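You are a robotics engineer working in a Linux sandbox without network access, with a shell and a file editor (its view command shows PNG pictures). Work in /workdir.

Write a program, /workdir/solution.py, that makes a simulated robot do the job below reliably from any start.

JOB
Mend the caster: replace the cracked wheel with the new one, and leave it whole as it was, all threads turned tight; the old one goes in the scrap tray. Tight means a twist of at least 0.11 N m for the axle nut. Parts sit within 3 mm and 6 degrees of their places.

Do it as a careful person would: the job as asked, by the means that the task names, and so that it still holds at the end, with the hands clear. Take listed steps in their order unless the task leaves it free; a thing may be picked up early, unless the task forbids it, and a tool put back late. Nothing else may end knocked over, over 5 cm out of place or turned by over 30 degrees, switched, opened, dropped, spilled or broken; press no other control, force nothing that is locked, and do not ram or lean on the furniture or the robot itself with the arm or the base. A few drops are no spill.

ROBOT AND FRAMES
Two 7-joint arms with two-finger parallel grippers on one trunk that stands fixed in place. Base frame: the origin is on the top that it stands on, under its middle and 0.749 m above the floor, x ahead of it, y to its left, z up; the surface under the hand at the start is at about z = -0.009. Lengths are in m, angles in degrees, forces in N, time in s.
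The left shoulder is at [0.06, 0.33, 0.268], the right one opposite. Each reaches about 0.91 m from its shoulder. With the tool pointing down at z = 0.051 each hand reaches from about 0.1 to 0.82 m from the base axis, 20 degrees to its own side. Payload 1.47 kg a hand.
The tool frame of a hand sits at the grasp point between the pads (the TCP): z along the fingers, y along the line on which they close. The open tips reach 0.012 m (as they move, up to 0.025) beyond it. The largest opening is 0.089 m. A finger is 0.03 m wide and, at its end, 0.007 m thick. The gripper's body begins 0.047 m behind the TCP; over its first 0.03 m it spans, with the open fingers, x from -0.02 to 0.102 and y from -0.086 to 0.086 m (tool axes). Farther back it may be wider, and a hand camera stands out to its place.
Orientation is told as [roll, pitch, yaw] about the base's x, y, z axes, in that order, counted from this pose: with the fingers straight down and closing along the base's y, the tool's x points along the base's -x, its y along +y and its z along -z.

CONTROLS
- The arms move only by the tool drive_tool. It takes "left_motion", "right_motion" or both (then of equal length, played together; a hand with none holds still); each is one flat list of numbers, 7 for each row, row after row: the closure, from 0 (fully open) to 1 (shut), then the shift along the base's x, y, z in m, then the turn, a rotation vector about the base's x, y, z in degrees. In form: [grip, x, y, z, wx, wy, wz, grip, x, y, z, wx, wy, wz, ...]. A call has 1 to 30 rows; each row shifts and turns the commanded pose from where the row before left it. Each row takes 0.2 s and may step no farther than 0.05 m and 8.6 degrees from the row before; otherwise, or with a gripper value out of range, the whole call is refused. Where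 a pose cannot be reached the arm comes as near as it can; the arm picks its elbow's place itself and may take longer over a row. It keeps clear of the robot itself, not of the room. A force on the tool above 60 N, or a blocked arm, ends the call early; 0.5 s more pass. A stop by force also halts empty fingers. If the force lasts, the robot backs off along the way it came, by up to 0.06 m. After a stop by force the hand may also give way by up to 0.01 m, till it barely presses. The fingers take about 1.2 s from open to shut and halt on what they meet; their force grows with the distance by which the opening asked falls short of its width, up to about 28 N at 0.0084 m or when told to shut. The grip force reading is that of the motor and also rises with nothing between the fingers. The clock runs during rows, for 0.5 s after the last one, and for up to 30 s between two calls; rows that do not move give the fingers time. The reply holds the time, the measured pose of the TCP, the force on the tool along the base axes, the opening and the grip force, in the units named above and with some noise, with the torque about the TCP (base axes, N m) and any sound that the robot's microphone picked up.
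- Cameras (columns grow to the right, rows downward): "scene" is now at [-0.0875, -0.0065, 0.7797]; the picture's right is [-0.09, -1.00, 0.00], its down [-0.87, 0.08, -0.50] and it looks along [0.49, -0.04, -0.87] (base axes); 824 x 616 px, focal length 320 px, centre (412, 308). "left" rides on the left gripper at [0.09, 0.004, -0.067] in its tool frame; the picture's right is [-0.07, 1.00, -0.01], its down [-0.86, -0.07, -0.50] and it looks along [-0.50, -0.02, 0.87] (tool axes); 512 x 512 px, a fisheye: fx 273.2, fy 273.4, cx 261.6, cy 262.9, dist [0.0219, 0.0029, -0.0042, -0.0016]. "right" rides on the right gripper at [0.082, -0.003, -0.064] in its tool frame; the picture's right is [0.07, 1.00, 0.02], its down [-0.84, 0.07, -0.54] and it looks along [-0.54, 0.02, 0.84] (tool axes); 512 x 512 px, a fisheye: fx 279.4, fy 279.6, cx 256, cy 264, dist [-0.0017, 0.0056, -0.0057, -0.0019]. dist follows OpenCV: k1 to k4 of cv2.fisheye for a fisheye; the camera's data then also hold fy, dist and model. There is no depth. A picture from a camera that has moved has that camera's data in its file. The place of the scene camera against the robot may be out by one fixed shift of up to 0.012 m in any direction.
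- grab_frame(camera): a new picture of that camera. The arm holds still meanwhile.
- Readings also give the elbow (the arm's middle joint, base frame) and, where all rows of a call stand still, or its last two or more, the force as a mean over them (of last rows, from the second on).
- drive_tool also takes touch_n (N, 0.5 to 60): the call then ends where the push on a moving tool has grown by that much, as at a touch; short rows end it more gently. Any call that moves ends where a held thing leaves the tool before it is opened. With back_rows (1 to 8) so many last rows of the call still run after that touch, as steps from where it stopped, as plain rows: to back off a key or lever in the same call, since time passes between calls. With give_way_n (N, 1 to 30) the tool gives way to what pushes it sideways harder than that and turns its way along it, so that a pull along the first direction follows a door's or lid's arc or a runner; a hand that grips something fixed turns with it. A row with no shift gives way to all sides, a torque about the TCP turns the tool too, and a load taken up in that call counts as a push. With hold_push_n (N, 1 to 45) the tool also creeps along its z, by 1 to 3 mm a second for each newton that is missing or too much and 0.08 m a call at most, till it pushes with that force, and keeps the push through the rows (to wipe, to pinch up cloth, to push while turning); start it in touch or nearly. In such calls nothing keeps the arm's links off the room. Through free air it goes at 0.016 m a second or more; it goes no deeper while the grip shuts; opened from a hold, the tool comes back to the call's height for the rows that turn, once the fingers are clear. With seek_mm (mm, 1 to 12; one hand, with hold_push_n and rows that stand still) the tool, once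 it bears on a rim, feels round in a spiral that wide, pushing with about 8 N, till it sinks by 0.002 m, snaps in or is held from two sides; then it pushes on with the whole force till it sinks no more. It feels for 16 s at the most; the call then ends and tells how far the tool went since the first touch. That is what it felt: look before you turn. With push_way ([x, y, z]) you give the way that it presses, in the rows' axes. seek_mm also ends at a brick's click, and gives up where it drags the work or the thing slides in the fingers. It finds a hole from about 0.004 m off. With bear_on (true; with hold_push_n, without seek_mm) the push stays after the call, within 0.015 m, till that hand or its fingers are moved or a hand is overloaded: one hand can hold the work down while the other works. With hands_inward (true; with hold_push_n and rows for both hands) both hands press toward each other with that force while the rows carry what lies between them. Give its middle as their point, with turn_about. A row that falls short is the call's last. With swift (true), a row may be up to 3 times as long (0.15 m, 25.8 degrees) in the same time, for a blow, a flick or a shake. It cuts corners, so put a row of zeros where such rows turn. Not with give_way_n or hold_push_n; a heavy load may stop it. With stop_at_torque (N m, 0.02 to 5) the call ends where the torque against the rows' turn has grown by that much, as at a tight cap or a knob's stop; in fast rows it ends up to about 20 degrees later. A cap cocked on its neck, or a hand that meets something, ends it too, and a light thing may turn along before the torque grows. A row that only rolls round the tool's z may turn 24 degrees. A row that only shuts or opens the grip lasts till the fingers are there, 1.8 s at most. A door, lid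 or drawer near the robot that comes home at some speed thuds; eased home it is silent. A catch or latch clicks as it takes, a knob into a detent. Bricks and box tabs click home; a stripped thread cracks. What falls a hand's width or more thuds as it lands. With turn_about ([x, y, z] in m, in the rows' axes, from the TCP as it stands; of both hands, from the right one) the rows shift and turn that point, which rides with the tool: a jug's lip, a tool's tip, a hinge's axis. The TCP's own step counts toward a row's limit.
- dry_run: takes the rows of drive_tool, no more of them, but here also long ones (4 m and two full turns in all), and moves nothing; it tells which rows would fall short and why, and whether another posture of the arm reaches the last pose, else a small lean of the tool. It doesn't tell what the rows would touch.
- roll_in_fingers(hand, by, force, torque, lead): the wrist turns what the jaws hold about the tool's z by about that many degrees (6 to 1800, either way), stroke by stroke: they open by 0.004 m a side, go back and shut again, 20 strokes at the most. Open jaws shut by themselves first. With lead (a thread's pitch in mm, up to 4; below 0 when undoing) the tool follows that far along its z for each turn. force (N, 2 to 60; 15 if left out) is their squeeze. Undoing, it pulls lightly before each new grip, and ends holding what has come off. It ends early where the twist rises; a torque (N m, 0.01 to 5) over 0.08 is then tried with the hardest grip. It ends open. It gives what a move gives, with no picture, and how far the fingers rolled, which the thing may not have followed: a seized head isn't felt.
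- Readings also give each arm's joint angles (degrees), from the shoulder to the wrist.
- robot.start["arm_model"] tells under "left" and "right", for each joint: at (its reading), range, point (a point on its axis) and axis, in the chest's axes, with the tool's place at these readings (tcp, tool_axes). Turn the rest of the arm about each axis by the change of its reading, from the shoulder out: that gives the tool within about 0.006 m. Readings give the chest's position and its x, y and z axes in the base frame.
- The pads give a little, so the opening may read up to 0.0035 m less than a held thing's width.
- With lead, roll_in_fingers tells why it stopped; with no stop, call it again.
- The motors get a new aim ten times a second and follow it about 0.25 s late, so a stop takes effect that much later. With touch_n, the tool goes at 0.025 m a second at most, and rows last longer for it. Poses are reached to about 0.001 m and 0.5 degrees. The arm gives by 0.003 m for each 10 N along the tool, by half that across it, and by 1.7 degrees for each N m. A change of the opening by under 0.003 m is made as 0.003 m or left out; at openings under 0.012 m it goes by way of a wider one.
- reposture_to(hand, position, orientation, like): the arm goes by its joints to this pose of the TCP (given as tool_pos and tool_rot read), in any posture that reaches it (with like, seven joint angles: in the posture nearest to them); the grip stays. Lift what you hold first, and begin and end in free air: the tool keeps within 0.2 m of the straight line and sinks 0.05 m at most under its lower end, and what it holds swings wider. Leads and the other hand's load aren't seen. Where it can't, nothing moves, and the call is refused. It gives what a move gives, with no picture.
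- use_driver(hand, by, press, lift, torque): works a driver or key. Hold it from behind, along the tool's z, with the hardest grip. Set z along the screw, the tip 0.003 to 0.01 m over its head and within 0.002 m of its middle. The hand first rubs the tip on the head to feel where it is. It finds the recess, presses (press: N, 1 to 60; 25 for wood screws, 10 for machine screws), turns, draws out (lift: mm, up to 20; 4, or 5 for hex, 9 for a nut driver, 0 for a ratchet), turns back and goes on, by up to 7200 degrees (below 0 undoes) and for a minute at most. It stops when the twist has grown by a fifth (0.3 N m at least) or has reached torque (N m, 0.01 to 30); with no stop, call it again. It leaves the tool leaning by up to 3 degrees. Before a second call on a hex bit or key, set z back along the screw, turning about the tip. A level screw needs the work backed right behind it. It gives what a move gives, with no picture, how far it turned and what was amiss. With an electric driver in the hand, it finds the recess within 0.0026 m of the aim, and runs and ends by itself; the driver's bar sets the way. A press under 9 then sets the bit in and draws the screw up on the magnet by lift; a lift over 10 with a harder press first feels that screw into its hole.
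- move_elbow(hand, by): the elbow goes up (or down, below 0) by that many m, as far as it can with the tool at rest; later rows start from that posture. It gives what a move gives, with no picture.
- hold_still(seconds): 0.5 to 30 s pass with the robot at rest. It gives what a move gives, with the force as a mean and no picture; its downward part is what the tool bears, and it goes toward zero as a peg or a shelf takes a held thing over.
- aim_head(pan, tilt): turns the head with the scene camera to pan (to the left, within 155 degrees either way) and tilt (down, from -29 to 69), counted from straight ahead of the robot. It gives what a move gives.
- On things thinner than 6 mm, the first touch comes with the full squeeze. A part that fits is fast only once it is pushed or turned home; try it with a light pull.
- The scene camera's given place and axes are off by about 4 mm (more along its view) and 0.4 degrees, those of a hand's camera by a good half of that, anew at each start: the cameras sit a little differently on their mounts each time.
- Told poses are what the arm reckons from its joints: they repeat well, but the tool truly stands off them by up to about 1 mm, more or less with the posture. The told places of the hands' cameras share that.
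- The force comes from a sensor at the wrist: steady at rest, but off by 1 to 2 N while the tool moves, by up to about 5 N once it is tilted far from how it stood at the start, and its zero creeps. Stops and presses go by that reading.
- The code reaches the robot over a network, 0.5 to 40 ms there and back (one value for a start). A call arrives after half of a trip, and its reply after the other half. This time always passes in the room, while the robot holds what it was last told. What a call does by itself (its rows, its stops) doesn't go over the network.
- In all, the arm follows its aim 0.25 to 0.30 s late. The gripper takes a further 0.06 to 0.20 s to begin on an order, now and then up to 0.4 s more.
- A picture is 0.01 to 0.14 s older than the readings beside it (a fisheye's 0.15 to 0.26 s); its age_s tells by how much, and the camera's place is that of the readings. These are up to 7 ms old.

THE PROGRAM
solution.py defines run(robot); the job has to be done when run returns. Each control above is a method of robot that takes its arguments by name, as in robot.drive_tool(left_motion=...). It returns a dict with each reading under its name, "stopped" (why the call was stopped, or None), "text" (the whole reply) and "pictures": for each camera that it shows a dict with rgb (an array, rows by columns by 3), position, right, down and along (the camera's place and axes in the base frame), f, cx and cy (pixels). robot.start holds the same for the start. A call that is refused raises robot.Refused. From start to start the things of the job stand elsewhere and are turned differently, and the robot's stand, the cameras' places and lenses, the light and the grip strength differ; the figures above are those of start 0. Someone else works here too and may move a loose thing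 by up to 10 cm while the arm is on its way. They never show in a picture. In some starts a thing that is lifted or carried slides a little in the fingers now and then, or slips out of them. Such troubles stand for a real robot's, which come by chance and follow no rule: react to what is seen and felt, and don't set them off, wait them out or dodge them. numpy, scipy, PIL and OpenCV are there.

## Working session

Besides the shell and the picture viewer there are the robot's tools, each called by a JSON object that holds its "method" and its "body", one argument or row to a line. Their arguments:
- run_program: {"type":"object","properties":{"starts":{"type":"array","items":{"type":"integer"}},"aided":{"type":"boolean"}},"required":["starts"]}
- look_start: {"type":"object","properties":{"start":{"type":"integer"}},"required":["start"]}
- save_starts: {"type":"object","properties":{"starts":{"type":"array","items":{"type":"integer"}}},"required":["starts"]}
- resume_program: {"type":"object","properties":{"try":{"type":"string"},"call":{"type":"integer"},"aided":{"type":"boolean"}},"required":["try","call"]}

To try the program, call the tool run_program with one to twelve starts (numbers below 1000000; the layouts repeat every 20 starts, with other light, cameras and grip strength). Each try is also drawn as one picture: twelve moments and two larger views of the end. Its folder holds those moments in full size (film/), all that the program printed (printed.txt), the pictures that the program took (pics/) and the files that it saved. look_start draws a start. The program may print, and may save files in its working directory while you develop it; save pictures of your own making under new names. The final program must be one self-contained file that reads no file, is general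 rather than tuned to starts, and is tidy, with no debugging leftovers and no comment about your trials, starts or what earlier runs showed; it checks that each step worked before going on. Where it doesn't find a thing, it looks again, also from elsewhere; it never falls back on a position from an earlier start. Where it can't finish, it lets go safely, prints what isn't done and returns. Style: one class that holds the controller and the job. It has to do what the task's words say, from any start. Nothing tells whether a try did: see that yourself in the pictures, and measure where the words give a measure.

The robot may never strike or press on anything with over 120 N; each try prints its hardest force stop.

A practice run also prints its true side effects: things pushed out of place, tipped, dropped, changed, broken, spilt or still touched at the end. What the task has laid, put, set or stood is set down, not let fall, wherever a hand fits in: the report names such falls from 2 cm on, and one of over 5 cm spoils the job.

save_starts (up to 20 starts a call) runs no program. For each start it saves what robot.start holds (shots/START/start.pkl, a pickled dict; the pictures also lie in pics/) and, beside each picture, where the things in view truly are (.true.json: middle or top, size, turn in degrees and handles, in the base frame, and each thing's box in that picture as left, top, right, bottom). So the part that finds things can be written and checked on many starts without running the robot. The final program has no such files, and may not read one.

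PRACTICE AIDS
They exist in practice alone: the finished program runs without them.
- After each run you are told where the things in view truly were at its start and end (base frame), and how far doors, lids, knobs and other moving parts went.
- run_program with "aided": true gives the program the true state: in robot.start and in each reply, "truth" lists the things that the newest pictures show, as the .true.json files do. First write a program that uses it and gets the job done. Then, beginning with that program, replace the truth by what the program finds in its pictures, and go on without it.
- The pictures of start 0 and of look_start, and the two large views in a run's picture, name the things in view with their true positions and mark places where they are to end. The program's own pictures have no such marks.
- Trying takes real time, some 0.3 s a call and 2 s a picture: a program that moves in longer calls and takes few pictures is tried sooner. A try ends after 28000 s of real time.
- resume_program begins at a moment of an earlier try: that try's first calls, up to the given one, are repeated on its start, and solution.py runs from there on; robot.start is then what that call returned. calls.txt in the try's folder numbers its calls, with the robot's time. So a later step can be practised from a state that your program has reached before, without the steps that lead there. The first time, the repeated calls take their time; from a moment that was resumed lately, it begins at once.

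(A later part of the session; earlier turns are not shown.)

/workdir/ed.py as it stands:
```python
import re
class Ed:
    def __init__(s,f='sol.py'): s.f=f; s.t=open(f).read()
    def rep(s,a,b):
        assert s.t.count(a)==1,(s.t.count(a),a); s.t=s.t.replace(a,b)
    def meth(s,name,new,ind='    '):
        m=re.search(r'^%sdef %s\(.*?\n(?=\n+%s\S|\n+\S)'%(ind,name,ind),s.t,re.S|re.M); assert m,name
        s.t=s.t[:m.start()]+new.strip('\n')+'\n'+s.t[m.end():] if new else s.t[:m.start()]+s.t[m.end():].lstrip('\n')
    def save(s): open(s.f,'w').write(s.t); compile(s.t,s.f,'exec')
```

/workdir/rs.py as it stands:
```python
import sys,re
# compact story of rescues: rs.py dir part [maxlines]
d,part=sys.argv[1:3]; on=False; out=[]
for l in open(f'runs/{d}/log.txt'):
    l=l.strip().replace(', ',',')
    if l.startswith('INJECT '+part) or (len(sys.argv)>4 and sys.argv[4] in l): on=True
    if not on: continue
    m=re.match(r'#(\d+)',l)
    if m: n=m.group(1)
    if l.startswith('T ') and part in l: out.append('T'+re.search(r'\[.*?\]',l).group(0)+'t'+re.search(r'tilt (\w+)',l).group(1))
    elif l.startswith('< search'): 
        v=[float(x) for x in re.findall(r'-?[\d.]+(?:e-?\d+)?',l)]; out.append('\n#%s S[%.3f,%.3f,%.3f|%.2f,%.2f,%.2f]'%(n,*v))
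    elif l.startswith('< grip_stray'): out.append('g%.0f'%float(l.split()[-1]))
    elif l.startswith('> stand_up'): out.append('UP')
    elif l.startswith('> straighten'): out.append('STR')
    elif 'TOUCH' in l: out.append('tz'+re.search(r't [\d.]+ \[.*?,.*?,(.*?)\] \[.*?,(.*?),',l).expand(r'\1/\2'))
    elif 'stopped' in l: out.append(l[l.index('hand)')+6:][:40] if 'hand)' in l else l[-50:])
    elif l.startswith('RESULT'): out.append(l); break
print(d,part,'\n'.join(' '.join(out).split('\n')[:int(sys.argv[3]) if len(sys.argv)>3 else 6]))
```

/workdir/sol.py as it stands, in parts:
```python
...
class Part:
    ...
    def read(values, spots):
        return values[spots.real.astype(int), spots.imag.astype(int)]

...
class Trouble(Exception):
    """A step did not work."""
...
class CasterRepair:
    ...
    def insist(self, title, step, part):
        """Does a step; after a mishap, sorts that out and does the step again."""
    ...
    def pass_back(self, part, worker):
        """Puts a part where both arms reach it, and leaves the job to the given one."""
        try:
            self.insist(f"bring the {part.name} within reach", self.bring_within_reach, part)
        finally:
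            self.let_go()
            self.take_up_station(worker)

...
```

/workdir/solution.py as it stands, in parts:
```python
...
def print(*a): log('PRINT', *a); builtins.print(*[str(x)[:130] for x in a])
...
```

{"method": "run_program", "body": {
  "starts": [370,371,372,373,374,375,376,377,378,379],
  "aided": true
}}

```text
start 370: the program ran to its end; ended at 464 s after 196 calls; force stops 0; side effects: none; picture: runs/056_start370/film.png
truly, at the start (base frame, m): new wheel middle [0.163, -0.093, 0.005], turned 121.0 degrees; thread guard middle [0.278, -0.026, 0.066], turned -93.0 degrees; axle spacer middle [0.278, -0.026, 0.075], turned -93.0 degrees; thick washer middle [0.278, -0.026, 0.082], turned -93.0 degrees; axle nut middle [0.278, -0.026, 0.09], turned -93.0 degrees; axle cap middle [0.278, -0.026, 0.104], turned -93.0 degrees; cracked wheel middle [0.278, -0.026, 0.044], turned -93.0 degrees; scrap top [0.315, 0.183, -0.005], turned -101.0 degrees; scrap tray middle [0.315, 0.183, 0.009], turned -101.0 degrees; rubber mallet middle [0.611, 0.403, 0.019], turned -85.0 degrees; caster leaflet middle [0.468, -0.296, 0.119], turned -101.0 degrees; duct tape middle [0.612, 0.119, 0.014], turned -124.0 degrees
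truly, at the end (base frame, m): 
guard far
Trying again to off: the washer slipped out of the fingers.
Trying again to off: the guard slipped out of the fingers.
Trying again to pick: the fingers missed the guard.
RESULT ok [0.508 0.185]

start 371: the program ran to its end; ended at 1433 s after 1063 calls; force stops 0; side effects: none; picture: runs/056_start371/film.png
truly, at the start (base frame, m): new wheel middle [0.291, -0.126, 0.013], turned -83.0 degrees; thread guard middle [0.245, 0.031, 0.072], turned -85.0 degrees; axle spacer middle [0.245, 0.031, 0.082], turned -85.0 degrees; thick washer middle [0.245, 0.031, 0.088], turned -85.0 degrees; axle nut middle [0.245, 0.031, 0.096], turned -85.0 degrees; axle cap middle [0.245, 0.031, 0.111], turned -85.0 degrees; cracked wheel middle [0.245, 0.031, 0.051], turned -85.0 degrees; scrap top [0.244, 0.234, 0.002], turned -86.0 degrees; caster leaflet middle [0.483, -0.181, 0.124], turned -87.0 degrees; rubber mallet middle [0.545, 0.559, 0.027], turned -81.0 degrees; duct tape middle [0.543, 0.203, 0.024], turned -29.0 degrees; scrap tray middle [0.244, 0.234, 0.016], turned -86.0 degrees
truly, at the end (base frame, m): new wheel middle [0.291, -0.126, 0.013], turned -83.0 degrees; thread guard middle [0.245, 0.031, 0.072], turned -85.0 degrees; axle spacer middle [0.245, 0.031, 0.082], turned -85.0 degrees; thick washer middle [0.245, 0.031, 0.088], turned -85.0 degrees; axle nut middle [0.245, 0.031, 0.096], turned -85.0 degrees; axle cap middle [0.194, -0.25, 0.007], turned 30.0 degrees; cracked wheel middle [0.245, 0.031, 0.051], turned -85.0 degrees; scrap top [0.244, 0.234, 0.002], turned -86.0 degrees; caster leaflet middle [0.483, -0.181, 0.124], turned -87.0 degrees
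cap far
Trying again to off: the cap slipped out of the fingers.
Trying again to off: the right arm fell short.
Trying again to bring the cap within reach: the cap slipped out of the fingers.
Trying again to bring the cap within reach: the left arm does not reach [ 0.19 -0.25].
Trying again to bring the cap within reach: the left arm does not reach [ 0.19 -0.25].
Trying again to bring the cap within reach: the left arm does not reach [ 0.19 -0.25].
Trying again to bring the cap within reach: the left arm does not reach [ 0.19 -0.25].
Trying again to off: the left arm does not reach [ 0.19 -0.25].
Trying again to bring the cap within reach: the left arm does not reach [ 0.19 -0.25].
Trying again to bring the cap within reach: the left arm does not reach [ 0.19 -0.25].
Trying again to bring the cap within reach: the left arm does not reach [ 0.19 -0.25].
Trying again to bring the cap within reach: the left arm does not reach [ 0.19 -0.25].
Trying again to bring the cap within reach: the left arm does not reach [ 0.19 -0.25].
Trying again to off: the left arm does not reach [ 0.19 -0.25].
Trying again to bring the cap within reach: the left arm does not reach [ 0.19 -0.25].
Trying again to bring the cap within reach: the left arm does not reach [ 0.19 -0.25].
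Trying again to bring the cap within reach: the left arm does not reach [ 0.19 -0.25].
Trying again to bring the cap within reach: the left arm does not reach [ 0.19 -0.25].
Trying again to bring the cap within reach: the left arm does not reach [ 0.19 -0.25].
Trying again to off: the left arm does not reach [ 0.19 -0.25].
Trying again to bring the cap within reach: the left arm does not reach [ 0.19 -0.25].
Trying again to bring the cap within reach: the left arm does not reach [ 0.19 -0.25].
Trying again to bring the cap within reach: the left arm does not reach [ 0.19 -0.25].
Trying again to bring the cap within reach: the left arm does not reach [ 0.19 -0.25].
Trying again to bring the cap within reach: the left arm does not reach [ 0.19 -0.25].
)}")
<run_path>.OutOfReach: the left arm does not reach [ 0.19 -0.25]

start 372: the program ran to its end; ended at 580 s after 259 calls; force stops 0; side effects: none; picture: runs/056_start372/film.png
truly, at the start (base frame, m): 
truly, at the end (base frame, m): 
washer far
Trying again to off: the cap does not stand where it was.
Trying again to off: the washer slipped out of the fingers.
Trying again to off: the left arm does not reach [ 0.29 -0.36].
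RESULT ok [0.498 0.004]

start 373: the program ran to its end; ended at 813 s after 542 calls; force stops 0; side effects: none; picture: runs/056_start373/film.png
truly, at the start (base frame, m): new wheel middle [0.25, -0.356, 0.008], turned -143.0 degrees; thread guard middle [0.232, -0.17, 0.07], turned -90.0 degrees; axle spacer middle [0.232, -0.17, 0.081], turned -90.0 degrees; thick washer middle [0.232, -0.17, 0.087], turned -90.0 degrees; axle nut middle [0.232, -0.17, 0.095], turned -90.0 degrees; axle cap middle [0.232, -0.17, 0.111], turned -90.0 degrees; cracked wheel middle [0.232, -0.17, 0.048], turned -90.0 degrees; scrap top [0.25, 0.06, -0.004], turned -93.0 degrees; caster leaflet middle [0.482, -0.402, 0.127], turned -88.0 degrees; duct tape middle [0.557, -0.019, 0.016], turned -40.0 degrees; scrap tray middle [0.25, 0.06, 0.01], turned -93.0 degrees; rubber mallet middle [0.541, 0.261, 0.02], turned -109.0 degrees; washer rest middle [0.194, -0.552, 0.0], turned -146.0 degrees
truly, at the end (base frame, m): new wheel middle [0.25, -0.356, 0.008], turned -143.0 degrees; thread guard middle [0.232, -0.17, 0.07], turned -90.0 degrees; thick washer middle [0.232, -0.17, 0.087], turned -90.0 degrees; axle nut middle [0.232, -0.17, 0.095], turned -90.0 degrees; axle cap middle [0.379, -0.158, 0.002], turned 164.0 degrees; cracked wheel middle [0.232, -0.17, 0.048], turned -90.0 degrees; scrap top [0.25, 0.06, -0.004], turned -93.0 degrees; duct tape middle [0.557, -0.019, 0.016], turned -40.0 degrees; caster leaflet middle [0.485, -0.403, 0.127], turned -89.0 degrees; scrap tray middle [0.25, 0.06, 0.01], turned -93.0 degrees; rubber mallet middle [0.541, 0.261, 0.02], turned -109.0 degrees
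cap near
Trying again to off: the cap slipped out of the fingers.
Trying again to off: the cap could not be stood up again.
stood up again")
<run_path>.Lost: the cap could not be stood up again

start 374: the program ran to its end; ended at 448 s after 175 calls; force stops 0; side effects: none; picture: runs/056_start374/film.png
truly, at the start (base frame, m): new wheel middle [0.28, -0.157, 0.006], turned 173.0 degrees; thread guard middle [0.302, -0.02, 0.07], turned -87.0 degrees; thick washer middle [0.302, -0.02, 0.087], turned -87.0 degrees; axle nut middle [0.302, -0.02, 0.095], turned -87.0 degrees; axle cap middle [0.302, -0.02, 0.11], turned -87.0 degrees; cracked wheel middle [0.302, -0.02, 0.047], turned -87.0 degrees; scrap top [0.318, 0.207, -0.005], turned -86.0 degrees; caster leaflet middle [0.579, -0.172, 0.131], turned -94.0 degrees; scrap tray middle [0.318, 0.207, 0.009], turned -86.0 degrees; duct tape middle [0.601, 0.199, 0.013], turned -42.0 degrees; washer rest middle [0.352, -0.36, -0.001], turned -70.0 degrees; rubber mallet middle [0.565, 0.494, 0.019], turned -50.0 degrees
truly, at the end (base frame, m): new wheel middle [0.281, -0.157, 0.006], turned 173.0 degrees; thread guard middle [0.301, -0.02, 0.07], turned -87.0 degrees; axle spacer middle [0.486, 0.268, -0.005], turned 164.0 degrees; thick washer middle [0.166, 0.071, -0.007], turned -119.0 degrees; axle nut middle [0.491, 0.195, -0.004], turned -115.0 degrees; axle cap middle [0.161, -0.117, -0.001], turned -87.0 degrees; cracked wheel middle [0.302, -0.02, 0.047], turned -87.0 degrees; scrap top [0.318, 0.207, -0.005], turned -86.0 degrees; duct tape middle [0.601, 0.199, 0.013], turned -42.0 degrees; scrap tray middle [0.318, 0.207, 0.009], turned -86.0 degrees; rubber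 mallet middle [0.565, 0.494, 0.019], turned -50.0 degrees; caster leaflet middle [0.579, -0.172, 0.131], turned -94.0 degrees
spacer far
Trying again to off: the spacer slipped out of the fingers.
RESULT ok [0.486 0.268]

start 375: the program ran to its end; ended at 377 s after 156 calls; force stops 0; side effects: none; picture: runs/056_start375/film.png
truly, at the start (base frame, m): new wheel middle [0.214, -0.35, 0.009], turned -155.0 degrees; thread guard middle [0.242, -0.185, 0.07], turned -90.0 degrees; axle spacer middle [0.242, -0.185, 0.08], turned -90.0 degrees; thick washer middle [0.242, -0.185, 0.087], turned -90.0 degrees; axle nut middle [0.242, -0.185, 0.095], turned -90.0 degrees; axle cap middle [0.242, -0.185, 0.11], turned -90.0 degrees; cracked wheel middle [0.242, -0.185, 0.048], turned -90.0 degrees; scrap top [0.262, 0.028, -0.003], turned -94.0 degrees; caster leaflet middle [0.511, -0.369, 0.131], turned -81.0 degrees; scrap tray middle [0.262, 0.028, 0.011], turned -94.0 degrees; duct tape middle [0.566, 0.038, 0.017], turned -122.0 degrees; washer rest middle [0.272, -0.567, 0.001], turned -55.0 degrees; rubber mallet middle [0.528, 0.318, 0.021], turned -85.0 degrees
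truly, at the end (base frame, m): 
washer near
Trying again to off: the washer slipped out of the fingers.
e it was")
<run_path>.NotSeen: the washer does not stand where it was

start 376: the program ran to its end; ended at 262 s after 61 calls; force stops 0; side effects: cw nut is still touched; picture: runs/056_start376/film.png
truly, at the start (base frame, m): new wheel middle [0.188, -0.17, 0.012], turned 32.0 degrees; thread guard middle [0.215, -0.021, 0.072], turned -91.0 degrees; axle spacer middle [0.215, -0.021, 0.081], turned -91.0 degrees; thick washer middle [0.215, -0.021, 0.087], turned -91.0 degrees; axle nut middle [0.215, -0.021, 0.095], turned -91.0 degrees; axle cap middle [0.215, -0.021, 0.109], turned -91.0 degrees; cracked wheel middle [0.215, -0.021, 0.05], turned -91.0 degrees; scrap top [0.25, 0.187, 0.002], turned -101.0 degrees; duct tape middle [0.513, 0.171, 0.023], turned -38.0 degrees; rubber mallet middle [0.52, 0.466, 0.026], turned -113.0 degrees; scrap tray middle [0.25, 0.187, 0.015], turned -101.0 degrees; caster leaflet middle [0.447, -0.348, 0.13], turned -83.0 degrees
truly, at the end (base frame, m): new wheel middle [0.188, -0.17, 0.012], turned 32.0 degrees; thread guard middle [0.215, -0.021, 0.072], turned -91.0 degrees; axle spacer middle [0.215, -0.021, 0.081], turned -91.0 degrees; thick washer middle [0.215, -0.021, 0.087], turned -91.0 degrees; axle nut middle [0.216, -0.02, 0.149], turned -76.0 degrees; axle cap middle [0.378, 0.048, 0.005], turned -90.0 degrees; cracked wheel middle [0.215, -0.021, 0.05], turned -91.0 degrees; scrap tray middle [0.25, 0.187, 0.015], turned -101.0 degrees; duct tape middle [0.513, 0.171, 0.023], turned -38.0 degrees; washer rest middle [0.227, -0.389, 0.005], turned -98.0 degrees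; caster leaflet middle [0.447, -0.348, 0.13], turned -83.0 degrees
nut far
ator.choice
ValueError: a cannot be empty unless no samples are taken

start 377: the program ran to its end; ended at 480 s after 212 calls; force stops 0; side effects: none; picture: runs/056_start377/film.png
truly, at the start (base frame, m): new wheel middle [0.236, -0.355, 0.007], turned 5.0 degrees; thread guard middle [0.224, -0.191, 0.069], turned -96.0 degrees; axle spacer middle [0.224, -0.191, 0.079], turned -96.0 degrees; thick washer middle [0.224, -0.191, 0.085], turned -96.0 degrees; axle nut middle [0.224, -0.191, 0.093], turned -96.0 degrees; axle cap middle [0.224, -0.191, 0.108], turned -96.0 degrees; cracked wheel middle [0.224, -0.191, 0.047], turned -96.0 degrees; scrap top [0.272, 0.032, -0.004], turned -89.0 degrees; caster leaflet middle [0.49, -0.481, 0.129], turned -97.0 degrees; scrap tray middle [0.272, 0.032, 0.009], turned -89.0 degrees
truly, at the end (base frame, m): new wheel middle [0.236, -0.355, 0.007], turned 5.0 degrees; wheel bearing middle [0.506, 0.204, 0.0], turned 157.0 degrees; thread guard middle [0.39, 0.261, -0.002], turned -95.0 degrees; axle spacer middle [0.425, 0.181, -0.004], turned -106.0 degrees; thick washer middle [0.31, 0.2, -0.006], turned -97.0 degrees; axle nut middle [0.458, 0.121, -0.003], turned 58.0 degrees; axle cap middle [0.41, -0.129, 0.0], turned -95.0 degrees; cracked wheel middle [0.224, -0.191, 0.047], turned -96.0 degrees; scrap top [0.272, 0.032, -0.004], turned -89.0 degrees; rubber mallet middle [0.6, 0.204, 0.019], turned -86.0 degrees; duct tape middle [0.597, -0.024, 0.016], turned -76.0 degrees; scrap tray middle [0.272, 0.032, 0.009], turned -89.0 degrees
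bearing near
Trying again to off: the bearing slipped out of the fingers.
RESULT ok [0.507 0.204]

start 378: the program ran to its end; ended at 329 s after 104 calls; force stops 0; side effects: none; picture: runs/056_start378/film.png
truly, at the start (base frame, m): new wheel middle [0.236, -0.302, 0.009], turned -49.0 degrees; thread guard middle [0.264, -0.105, 0.069], turned -94.0 degrees; thick washer middle [0.264, -0.105, 0.085], turned -94.0 degrees; axle nut middle [0.264, -0.105, 0.093], turned -94.0 degrees; axle cap middle [0.264, -0.105, 0.107], turned -94.0 degrees; cracked wheel middle [0.264, -0.105, 0.048], turned -94.0 degrees; scrap top [0.304, 0.126, -0.002], turned -94.0 degrees; caster leaflet middle [0.494, -0.38, 0.122], turned -108.0 degrees; scrap tray middle [0.304, 0.126, 0.011], turned -94.0 degrees; washer rest middle [0.238, -0.487, 0.002], turned -88.0 degrees; duct tape middle [0.63, 0.099, 0.02], turned -66.0 degrees; rubber mallet middle [0.606, 0.336, 0.021], turned -86.0 degrees
truly, at the end (base frame, m): new wheel middle [0.236, -0.302, 0.009], turned -49.0 degrees; thread guard middle [0.264, -0.105, 0.069], turned -94.0 degrees; axle spacer middle [0.264, -0.105, 0.079], turned -94.0 degrees; thick washer middle [0.264, -0.105, 0.085], turned -94.0 degrees; axle nut middle [0.494, -0.036, 0.0], turned -46.0 degrees; axle cap middle [0.422, -0.016, 0.002], turned -94.0 degrees; cracked wheel middle [0.264, -0.105, 0.048], turned -94.0 degrees; scrap top [0.304, 0.126, -0.002], turned -94.0 degrees; duct tape middle [0.63, 0.099, 0.02], turned -66.0 degrees; scrap tray middle [0.304, 0.126, 0.011], turned -94.0 degrees; rubber mallet middle [0.606, 0.336, 0.021], turned -86.0 degrees; caster leaflet middle [0.494, -0.38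, 0.122], turned -108.0 degrees
nut near
Trying again to off: the nut slipped out of the fingers.
RESULT ok [ 0.495 -0.038]

start 379: the program ran to its end; ended at 445 s after 204 calls; force stops 0; side effects: cw washer was dropped, not set down; picture: runs/056_start379/film.png
truly, at the start (base frame, m): new wheel middle [0.326, 0.212, 0.008], turned -8.0 degrees; thread guard middle [0.292, -0.021, 0.069], turned -92.0 degrees; thick washer middle [0.292, -0.021, 0.085], turned -92.0 degrees; axle nut middle [0.292, -0.021, 0.093], turned -92.0 degrees; axle cap middle [0.292, -0.021, 0.107], turned -92.0 degrees; cracked wheel middle [0.292, -0.021, 0.047], turned -92.0 degrees; scrap top [0.341, -0.183, -0.003], turned -78.0 degrees; caster leaflet middle [0.577, -0.206, 0.128], turned -86.0 degrees; scrap tray middle [0.341, -0.183, 0.01], turned -78.0 degrees; washer rest middle [0.246, -0.377, 0.001], turned -106.0 degrees; duct tape middle [0.575, 0.165, 0.018], turned -86.0 degrees
truly, at the end (base frame, m): new wheel middle [0.326, 0.212, 0.008], turned -8.0 degrees; wheel bearing middle [0.292, -0.021, 0.063], turned -92.0 degrees; thread guard middle [0.338, 0.363, -0.001], turned 26.0 degrees; axle spacer middle [0.409, 0.323, -0.002], turned -92.0 degrees; thick washer middle [0.467, 0.298, -0.005], turned -42.0 degrees; axle nut middle [0.398, 0.113, -0.001], turned 63.0 degrees; axle cap middle [0.17, -0.14, 0.001], turned -92.0 degrees; cracked wheel middle [0.292, -0.021, 0.047], turned -92.0 degrees; scrap top [0.341, -0.183, -0.003], turned -78.0 degrees; duct tape middle [0.575, 0.165, 0.018], turned -86.0 degrees; rubber mallet middle [0.645, 0.412, 0.02], turned -83.0 degrees
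guard near
Trying again to off: the washer slipped out of the fingers.
Trying again to off: the guard slipped out of the fingers.
RESULT ok [0.338 0.363]
```

```bash
cd /workdir && awk '/> take_off \(washer/{on=1} /> take_off \(spacer/{on=0} on' runs/056_start379/log.txt | grep -vE "hold_  |^. (match|find_pose)" | sed 's/M \[[^]]*\]//' | cut -c1-190 | head -90
```

```text
> take_off (washer)
    #72 drive  t 263.5 [0.3977, 0.1122, 0.166] [0.2, 0.0, -87.0] F [0.1, 0.0, -0.3]  g 0.0331  
    #74 drive  t 267.9 [0.2912, -0.0214, 0.1656] [-0.2, -0.2, 123.5] F [0.2, 0.0, 0.1]  g 0.0425  
> grip (washer,[0.2921, -0.0213],0.0836)
    #75 drive  t 269.4 [0.2917, -0.0211, 0.1228] [-0.2, -0.1, 123.1] F [0.2, -0.2, 0.4]  g 0.0425  
    #76 drive {'touch_n': 3} t 270.9 [0.2916, -0.0212, 0.1091] [-0.2, 0.0, 123.2] F [-0.1, -0.1, 0.5]  g 0.0425  
    #77 drive  t 272.2 [0.2916, -0.0212, 0.1092] [-0.2, 0.0, 123.2] F [-0.1, -0.1, 0.7]  g 0.0252  
< grip True
    #78 drive  t 274.0 [0.2915, -0.0207, 0.1248] [-0.2, 0.0, 123.1] F [-0.1, 0.0, -0.3]  g 0.0252  
    #79 drive  t 275.7 [0.2916, -0.0207, 0.1667] [-0.2, 0.0, 123.2] F [-0.1, -0.2, 0.3]  g 0.0252  
> park (washer)
> free_spot (washer)
    #80 pic 9 scene
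      T thick washer [0.292, -0.021, 0.142] yaw -93.0 tilt 0 [0.14, 0.144]
< free_spot [0.446, 0.296]
> set_down ([0.446, 0.296],-0.0058)
    #82 drive  t 279.3 [0.4459, 0.296, 0.1662] [-0.1, -0.2, 93.6] F [0.0, -0.4, 0.3]  g 0.0252  
    #83 drive  t 280.9 [0.4459, 0.2955, 0.1113] [-0.1, -0.2, 93.6] F [0.1, -0.4, 0.5]  g 0.0 stopped in row 6 (left hand): the held thing left the tool ['heard: thud']
    #85 drive  t 283.7 [0.4459, 0.2955, 0.1112] [-0.1, -0.2, 93.6] F [0.0, -0.4, 0.4]  g 0.0419  
PRINT Trying again to off: the washer slipped out of the fingers.
> recover (washer,the washer slipped out of the fingers)
> retrieve (washer)
> search (washer)
    #86 drive  t 285.5 [0.4459, 0.2957, 0.1674] [-0.2, -0.2, 93.6] F [-0.1, -0.3, 0.5]  g 0.0419  
    #88 drive  t 290.4 [0.4461, 0.2951, 0.1665] [0.0, -0.3, -95.0] F [0.1, -0.3, 0.2]  g 0.0887  
    #90 pic 10 left
      T thick washer [0.467, 0.298, -0.005] yaw -42.0 tilt 180 [-0.007, -0.003]
    #92 drive  t 292.7 [0.3559, 0.3031, 0.1665] [0.1, -0.2, -95.2] F [0.3, 0.2, 0.4]  g 0.0887  
    #94 pic 11 left
    #96 drive  t 296.7 [0.4622, 0.3035, 0.1663] [-0.3, -0.4, -93.7] F [0.0, -0.4, 0.1]  g 0.0887  
    #98 pic 12 left
    #100 drive  t 298.9 [0.3722, 0.3087, 0.166] [0.0, -0.3, -93.8] F [0.1, 0.1, 0.6]  g 0.0887  
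    #102 pic 13 left
< search ([0.4663, 0.297, -0.0037],[-0.0077, 0.0009, 1.0])
> take_off (washer)
```

```bash
cd /workdir && python3 rs.py 056_start373 cap 14; tail -32 runs/056_start375/log.txt | sed 's/M \[[^]]*\]//' | cut -c1-170 | head -22
```

```text
056_start373 cap T[0.379,-0.158,0.002]t88 
#63 S[0.380,-0.158,0.004|-0.17,0.44,0.88] tz0.0401/-0.2 g-27 
#88 S[0.380,-0.158,0.004|-0.19,0.44,0.88] tz0.0399/0.0 g-11 
#111 S[0.380,-0.158,0.005|-0.20,0.43,0.88] tz0.04/0.1 g13 
#136 S[0.380,-0.157,0.004|-0.09,0.20,0.98] tz0.0399/0.1 g-12 
#159 S[0.381,-0.158,0.004|-0.19,0.42,0.89] tz0.04/0.1 g-26 
#184 S[0.381,-0.158,0.003|-0.13,0.31,0.94] tz0.04/0.1 g-18 
#209 S[0.380,-0.159,0.004|-0.17,0.42,0.89] tz0.0398/0.0 g-25 
#234 S[0.381,-0.158,0.004|-0.18,0.43,0.89] tz0.0398/0.1 g-26 
#259 S[0.381,-0.158,0.004|-0.13,0.44,0.89] tz0.0398/0.0 g-24 
#284 S[0.381,-0.159,0.004|-0.19,0.44,0.88] tz0.04/0.0 g-26 
#309 S[0.380,-0.156,0.005|-0.12,0.26,0.96] tz0.04/0.0 g-16 
#334 S[0.381,-0.158,0.004|-0.12,0.38,0.92] tz0.0398/-0.2 g-12 
#357 S[0.381,-0.157,0.004|-0.12,0.27,0.95] tz0.0397/0.0 g7 
    #149 drive  t 366.2 [0.4501, 0.1155, 0.1663] [0.0, 0.1, -118.6] F [0.2, 0.4, -0.6]  g 0.0268  
    #150 drive  t 368.7 [0.4504, 0.1158, 0.069] [0.0, 0.1, -118.5] F [0.2, 0.4, -0.3]  g 0.0268  
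    #151 drive {'touch_n': 3} t 371.1 [0.4499, 0.1157, 0.0268] [-0.1, 0.1, -118.5] F [0.4, 0.4, -0.3]  g 0.0268  
    #152 drive {'touch_n': 2.5} t 373.7 [0.4509, 0.1155, 0.019] [0.0, 0.1, -118.5] F [0.1, 0.4, 0.3]  g 0.0268 stopped in row 11 (left hand): TOUCH 
    #153 drive  t 374.8 [0.4503, 0.1159, 0.0189] [-0.1, 0.1, -118.5] F [0.1, 0.3, -0.1]  g 0.0428  
> close_look (washer)
    #154 drive  t 376.3 [0.4502, 0.1162, 0.0665] [0.0, 0.1, -118.5] F [0.1, 0.4, -0.3]  g 0.0428  
    #155 hold_  t 377.3 [0.4498, 0.1161, 0.0662] [0.0, 0.1, -118.5] F [0.2, 0.4, -0.2]  g 0.0428  
    #156 pic 20 left
> match (pic,washer,[0.4501, 0.116],0.0300,0.0004)
< match ([0.4505, 0.1164],0.5827)
PRINT e it was")
<run_path>.NotSeen: the washer does not stand where it was

Traceback (most recent call last):
  File "solution.py", line 1402, in run
    j.insist('pick',j.pick_up,p); j.park(p)
                                  ~~~~~~^^^
  File "solution.py", line 1395, in park
    return _park(p)
  File "solution.py", line 1344, in g
    r = f(self, *a, **k)
```

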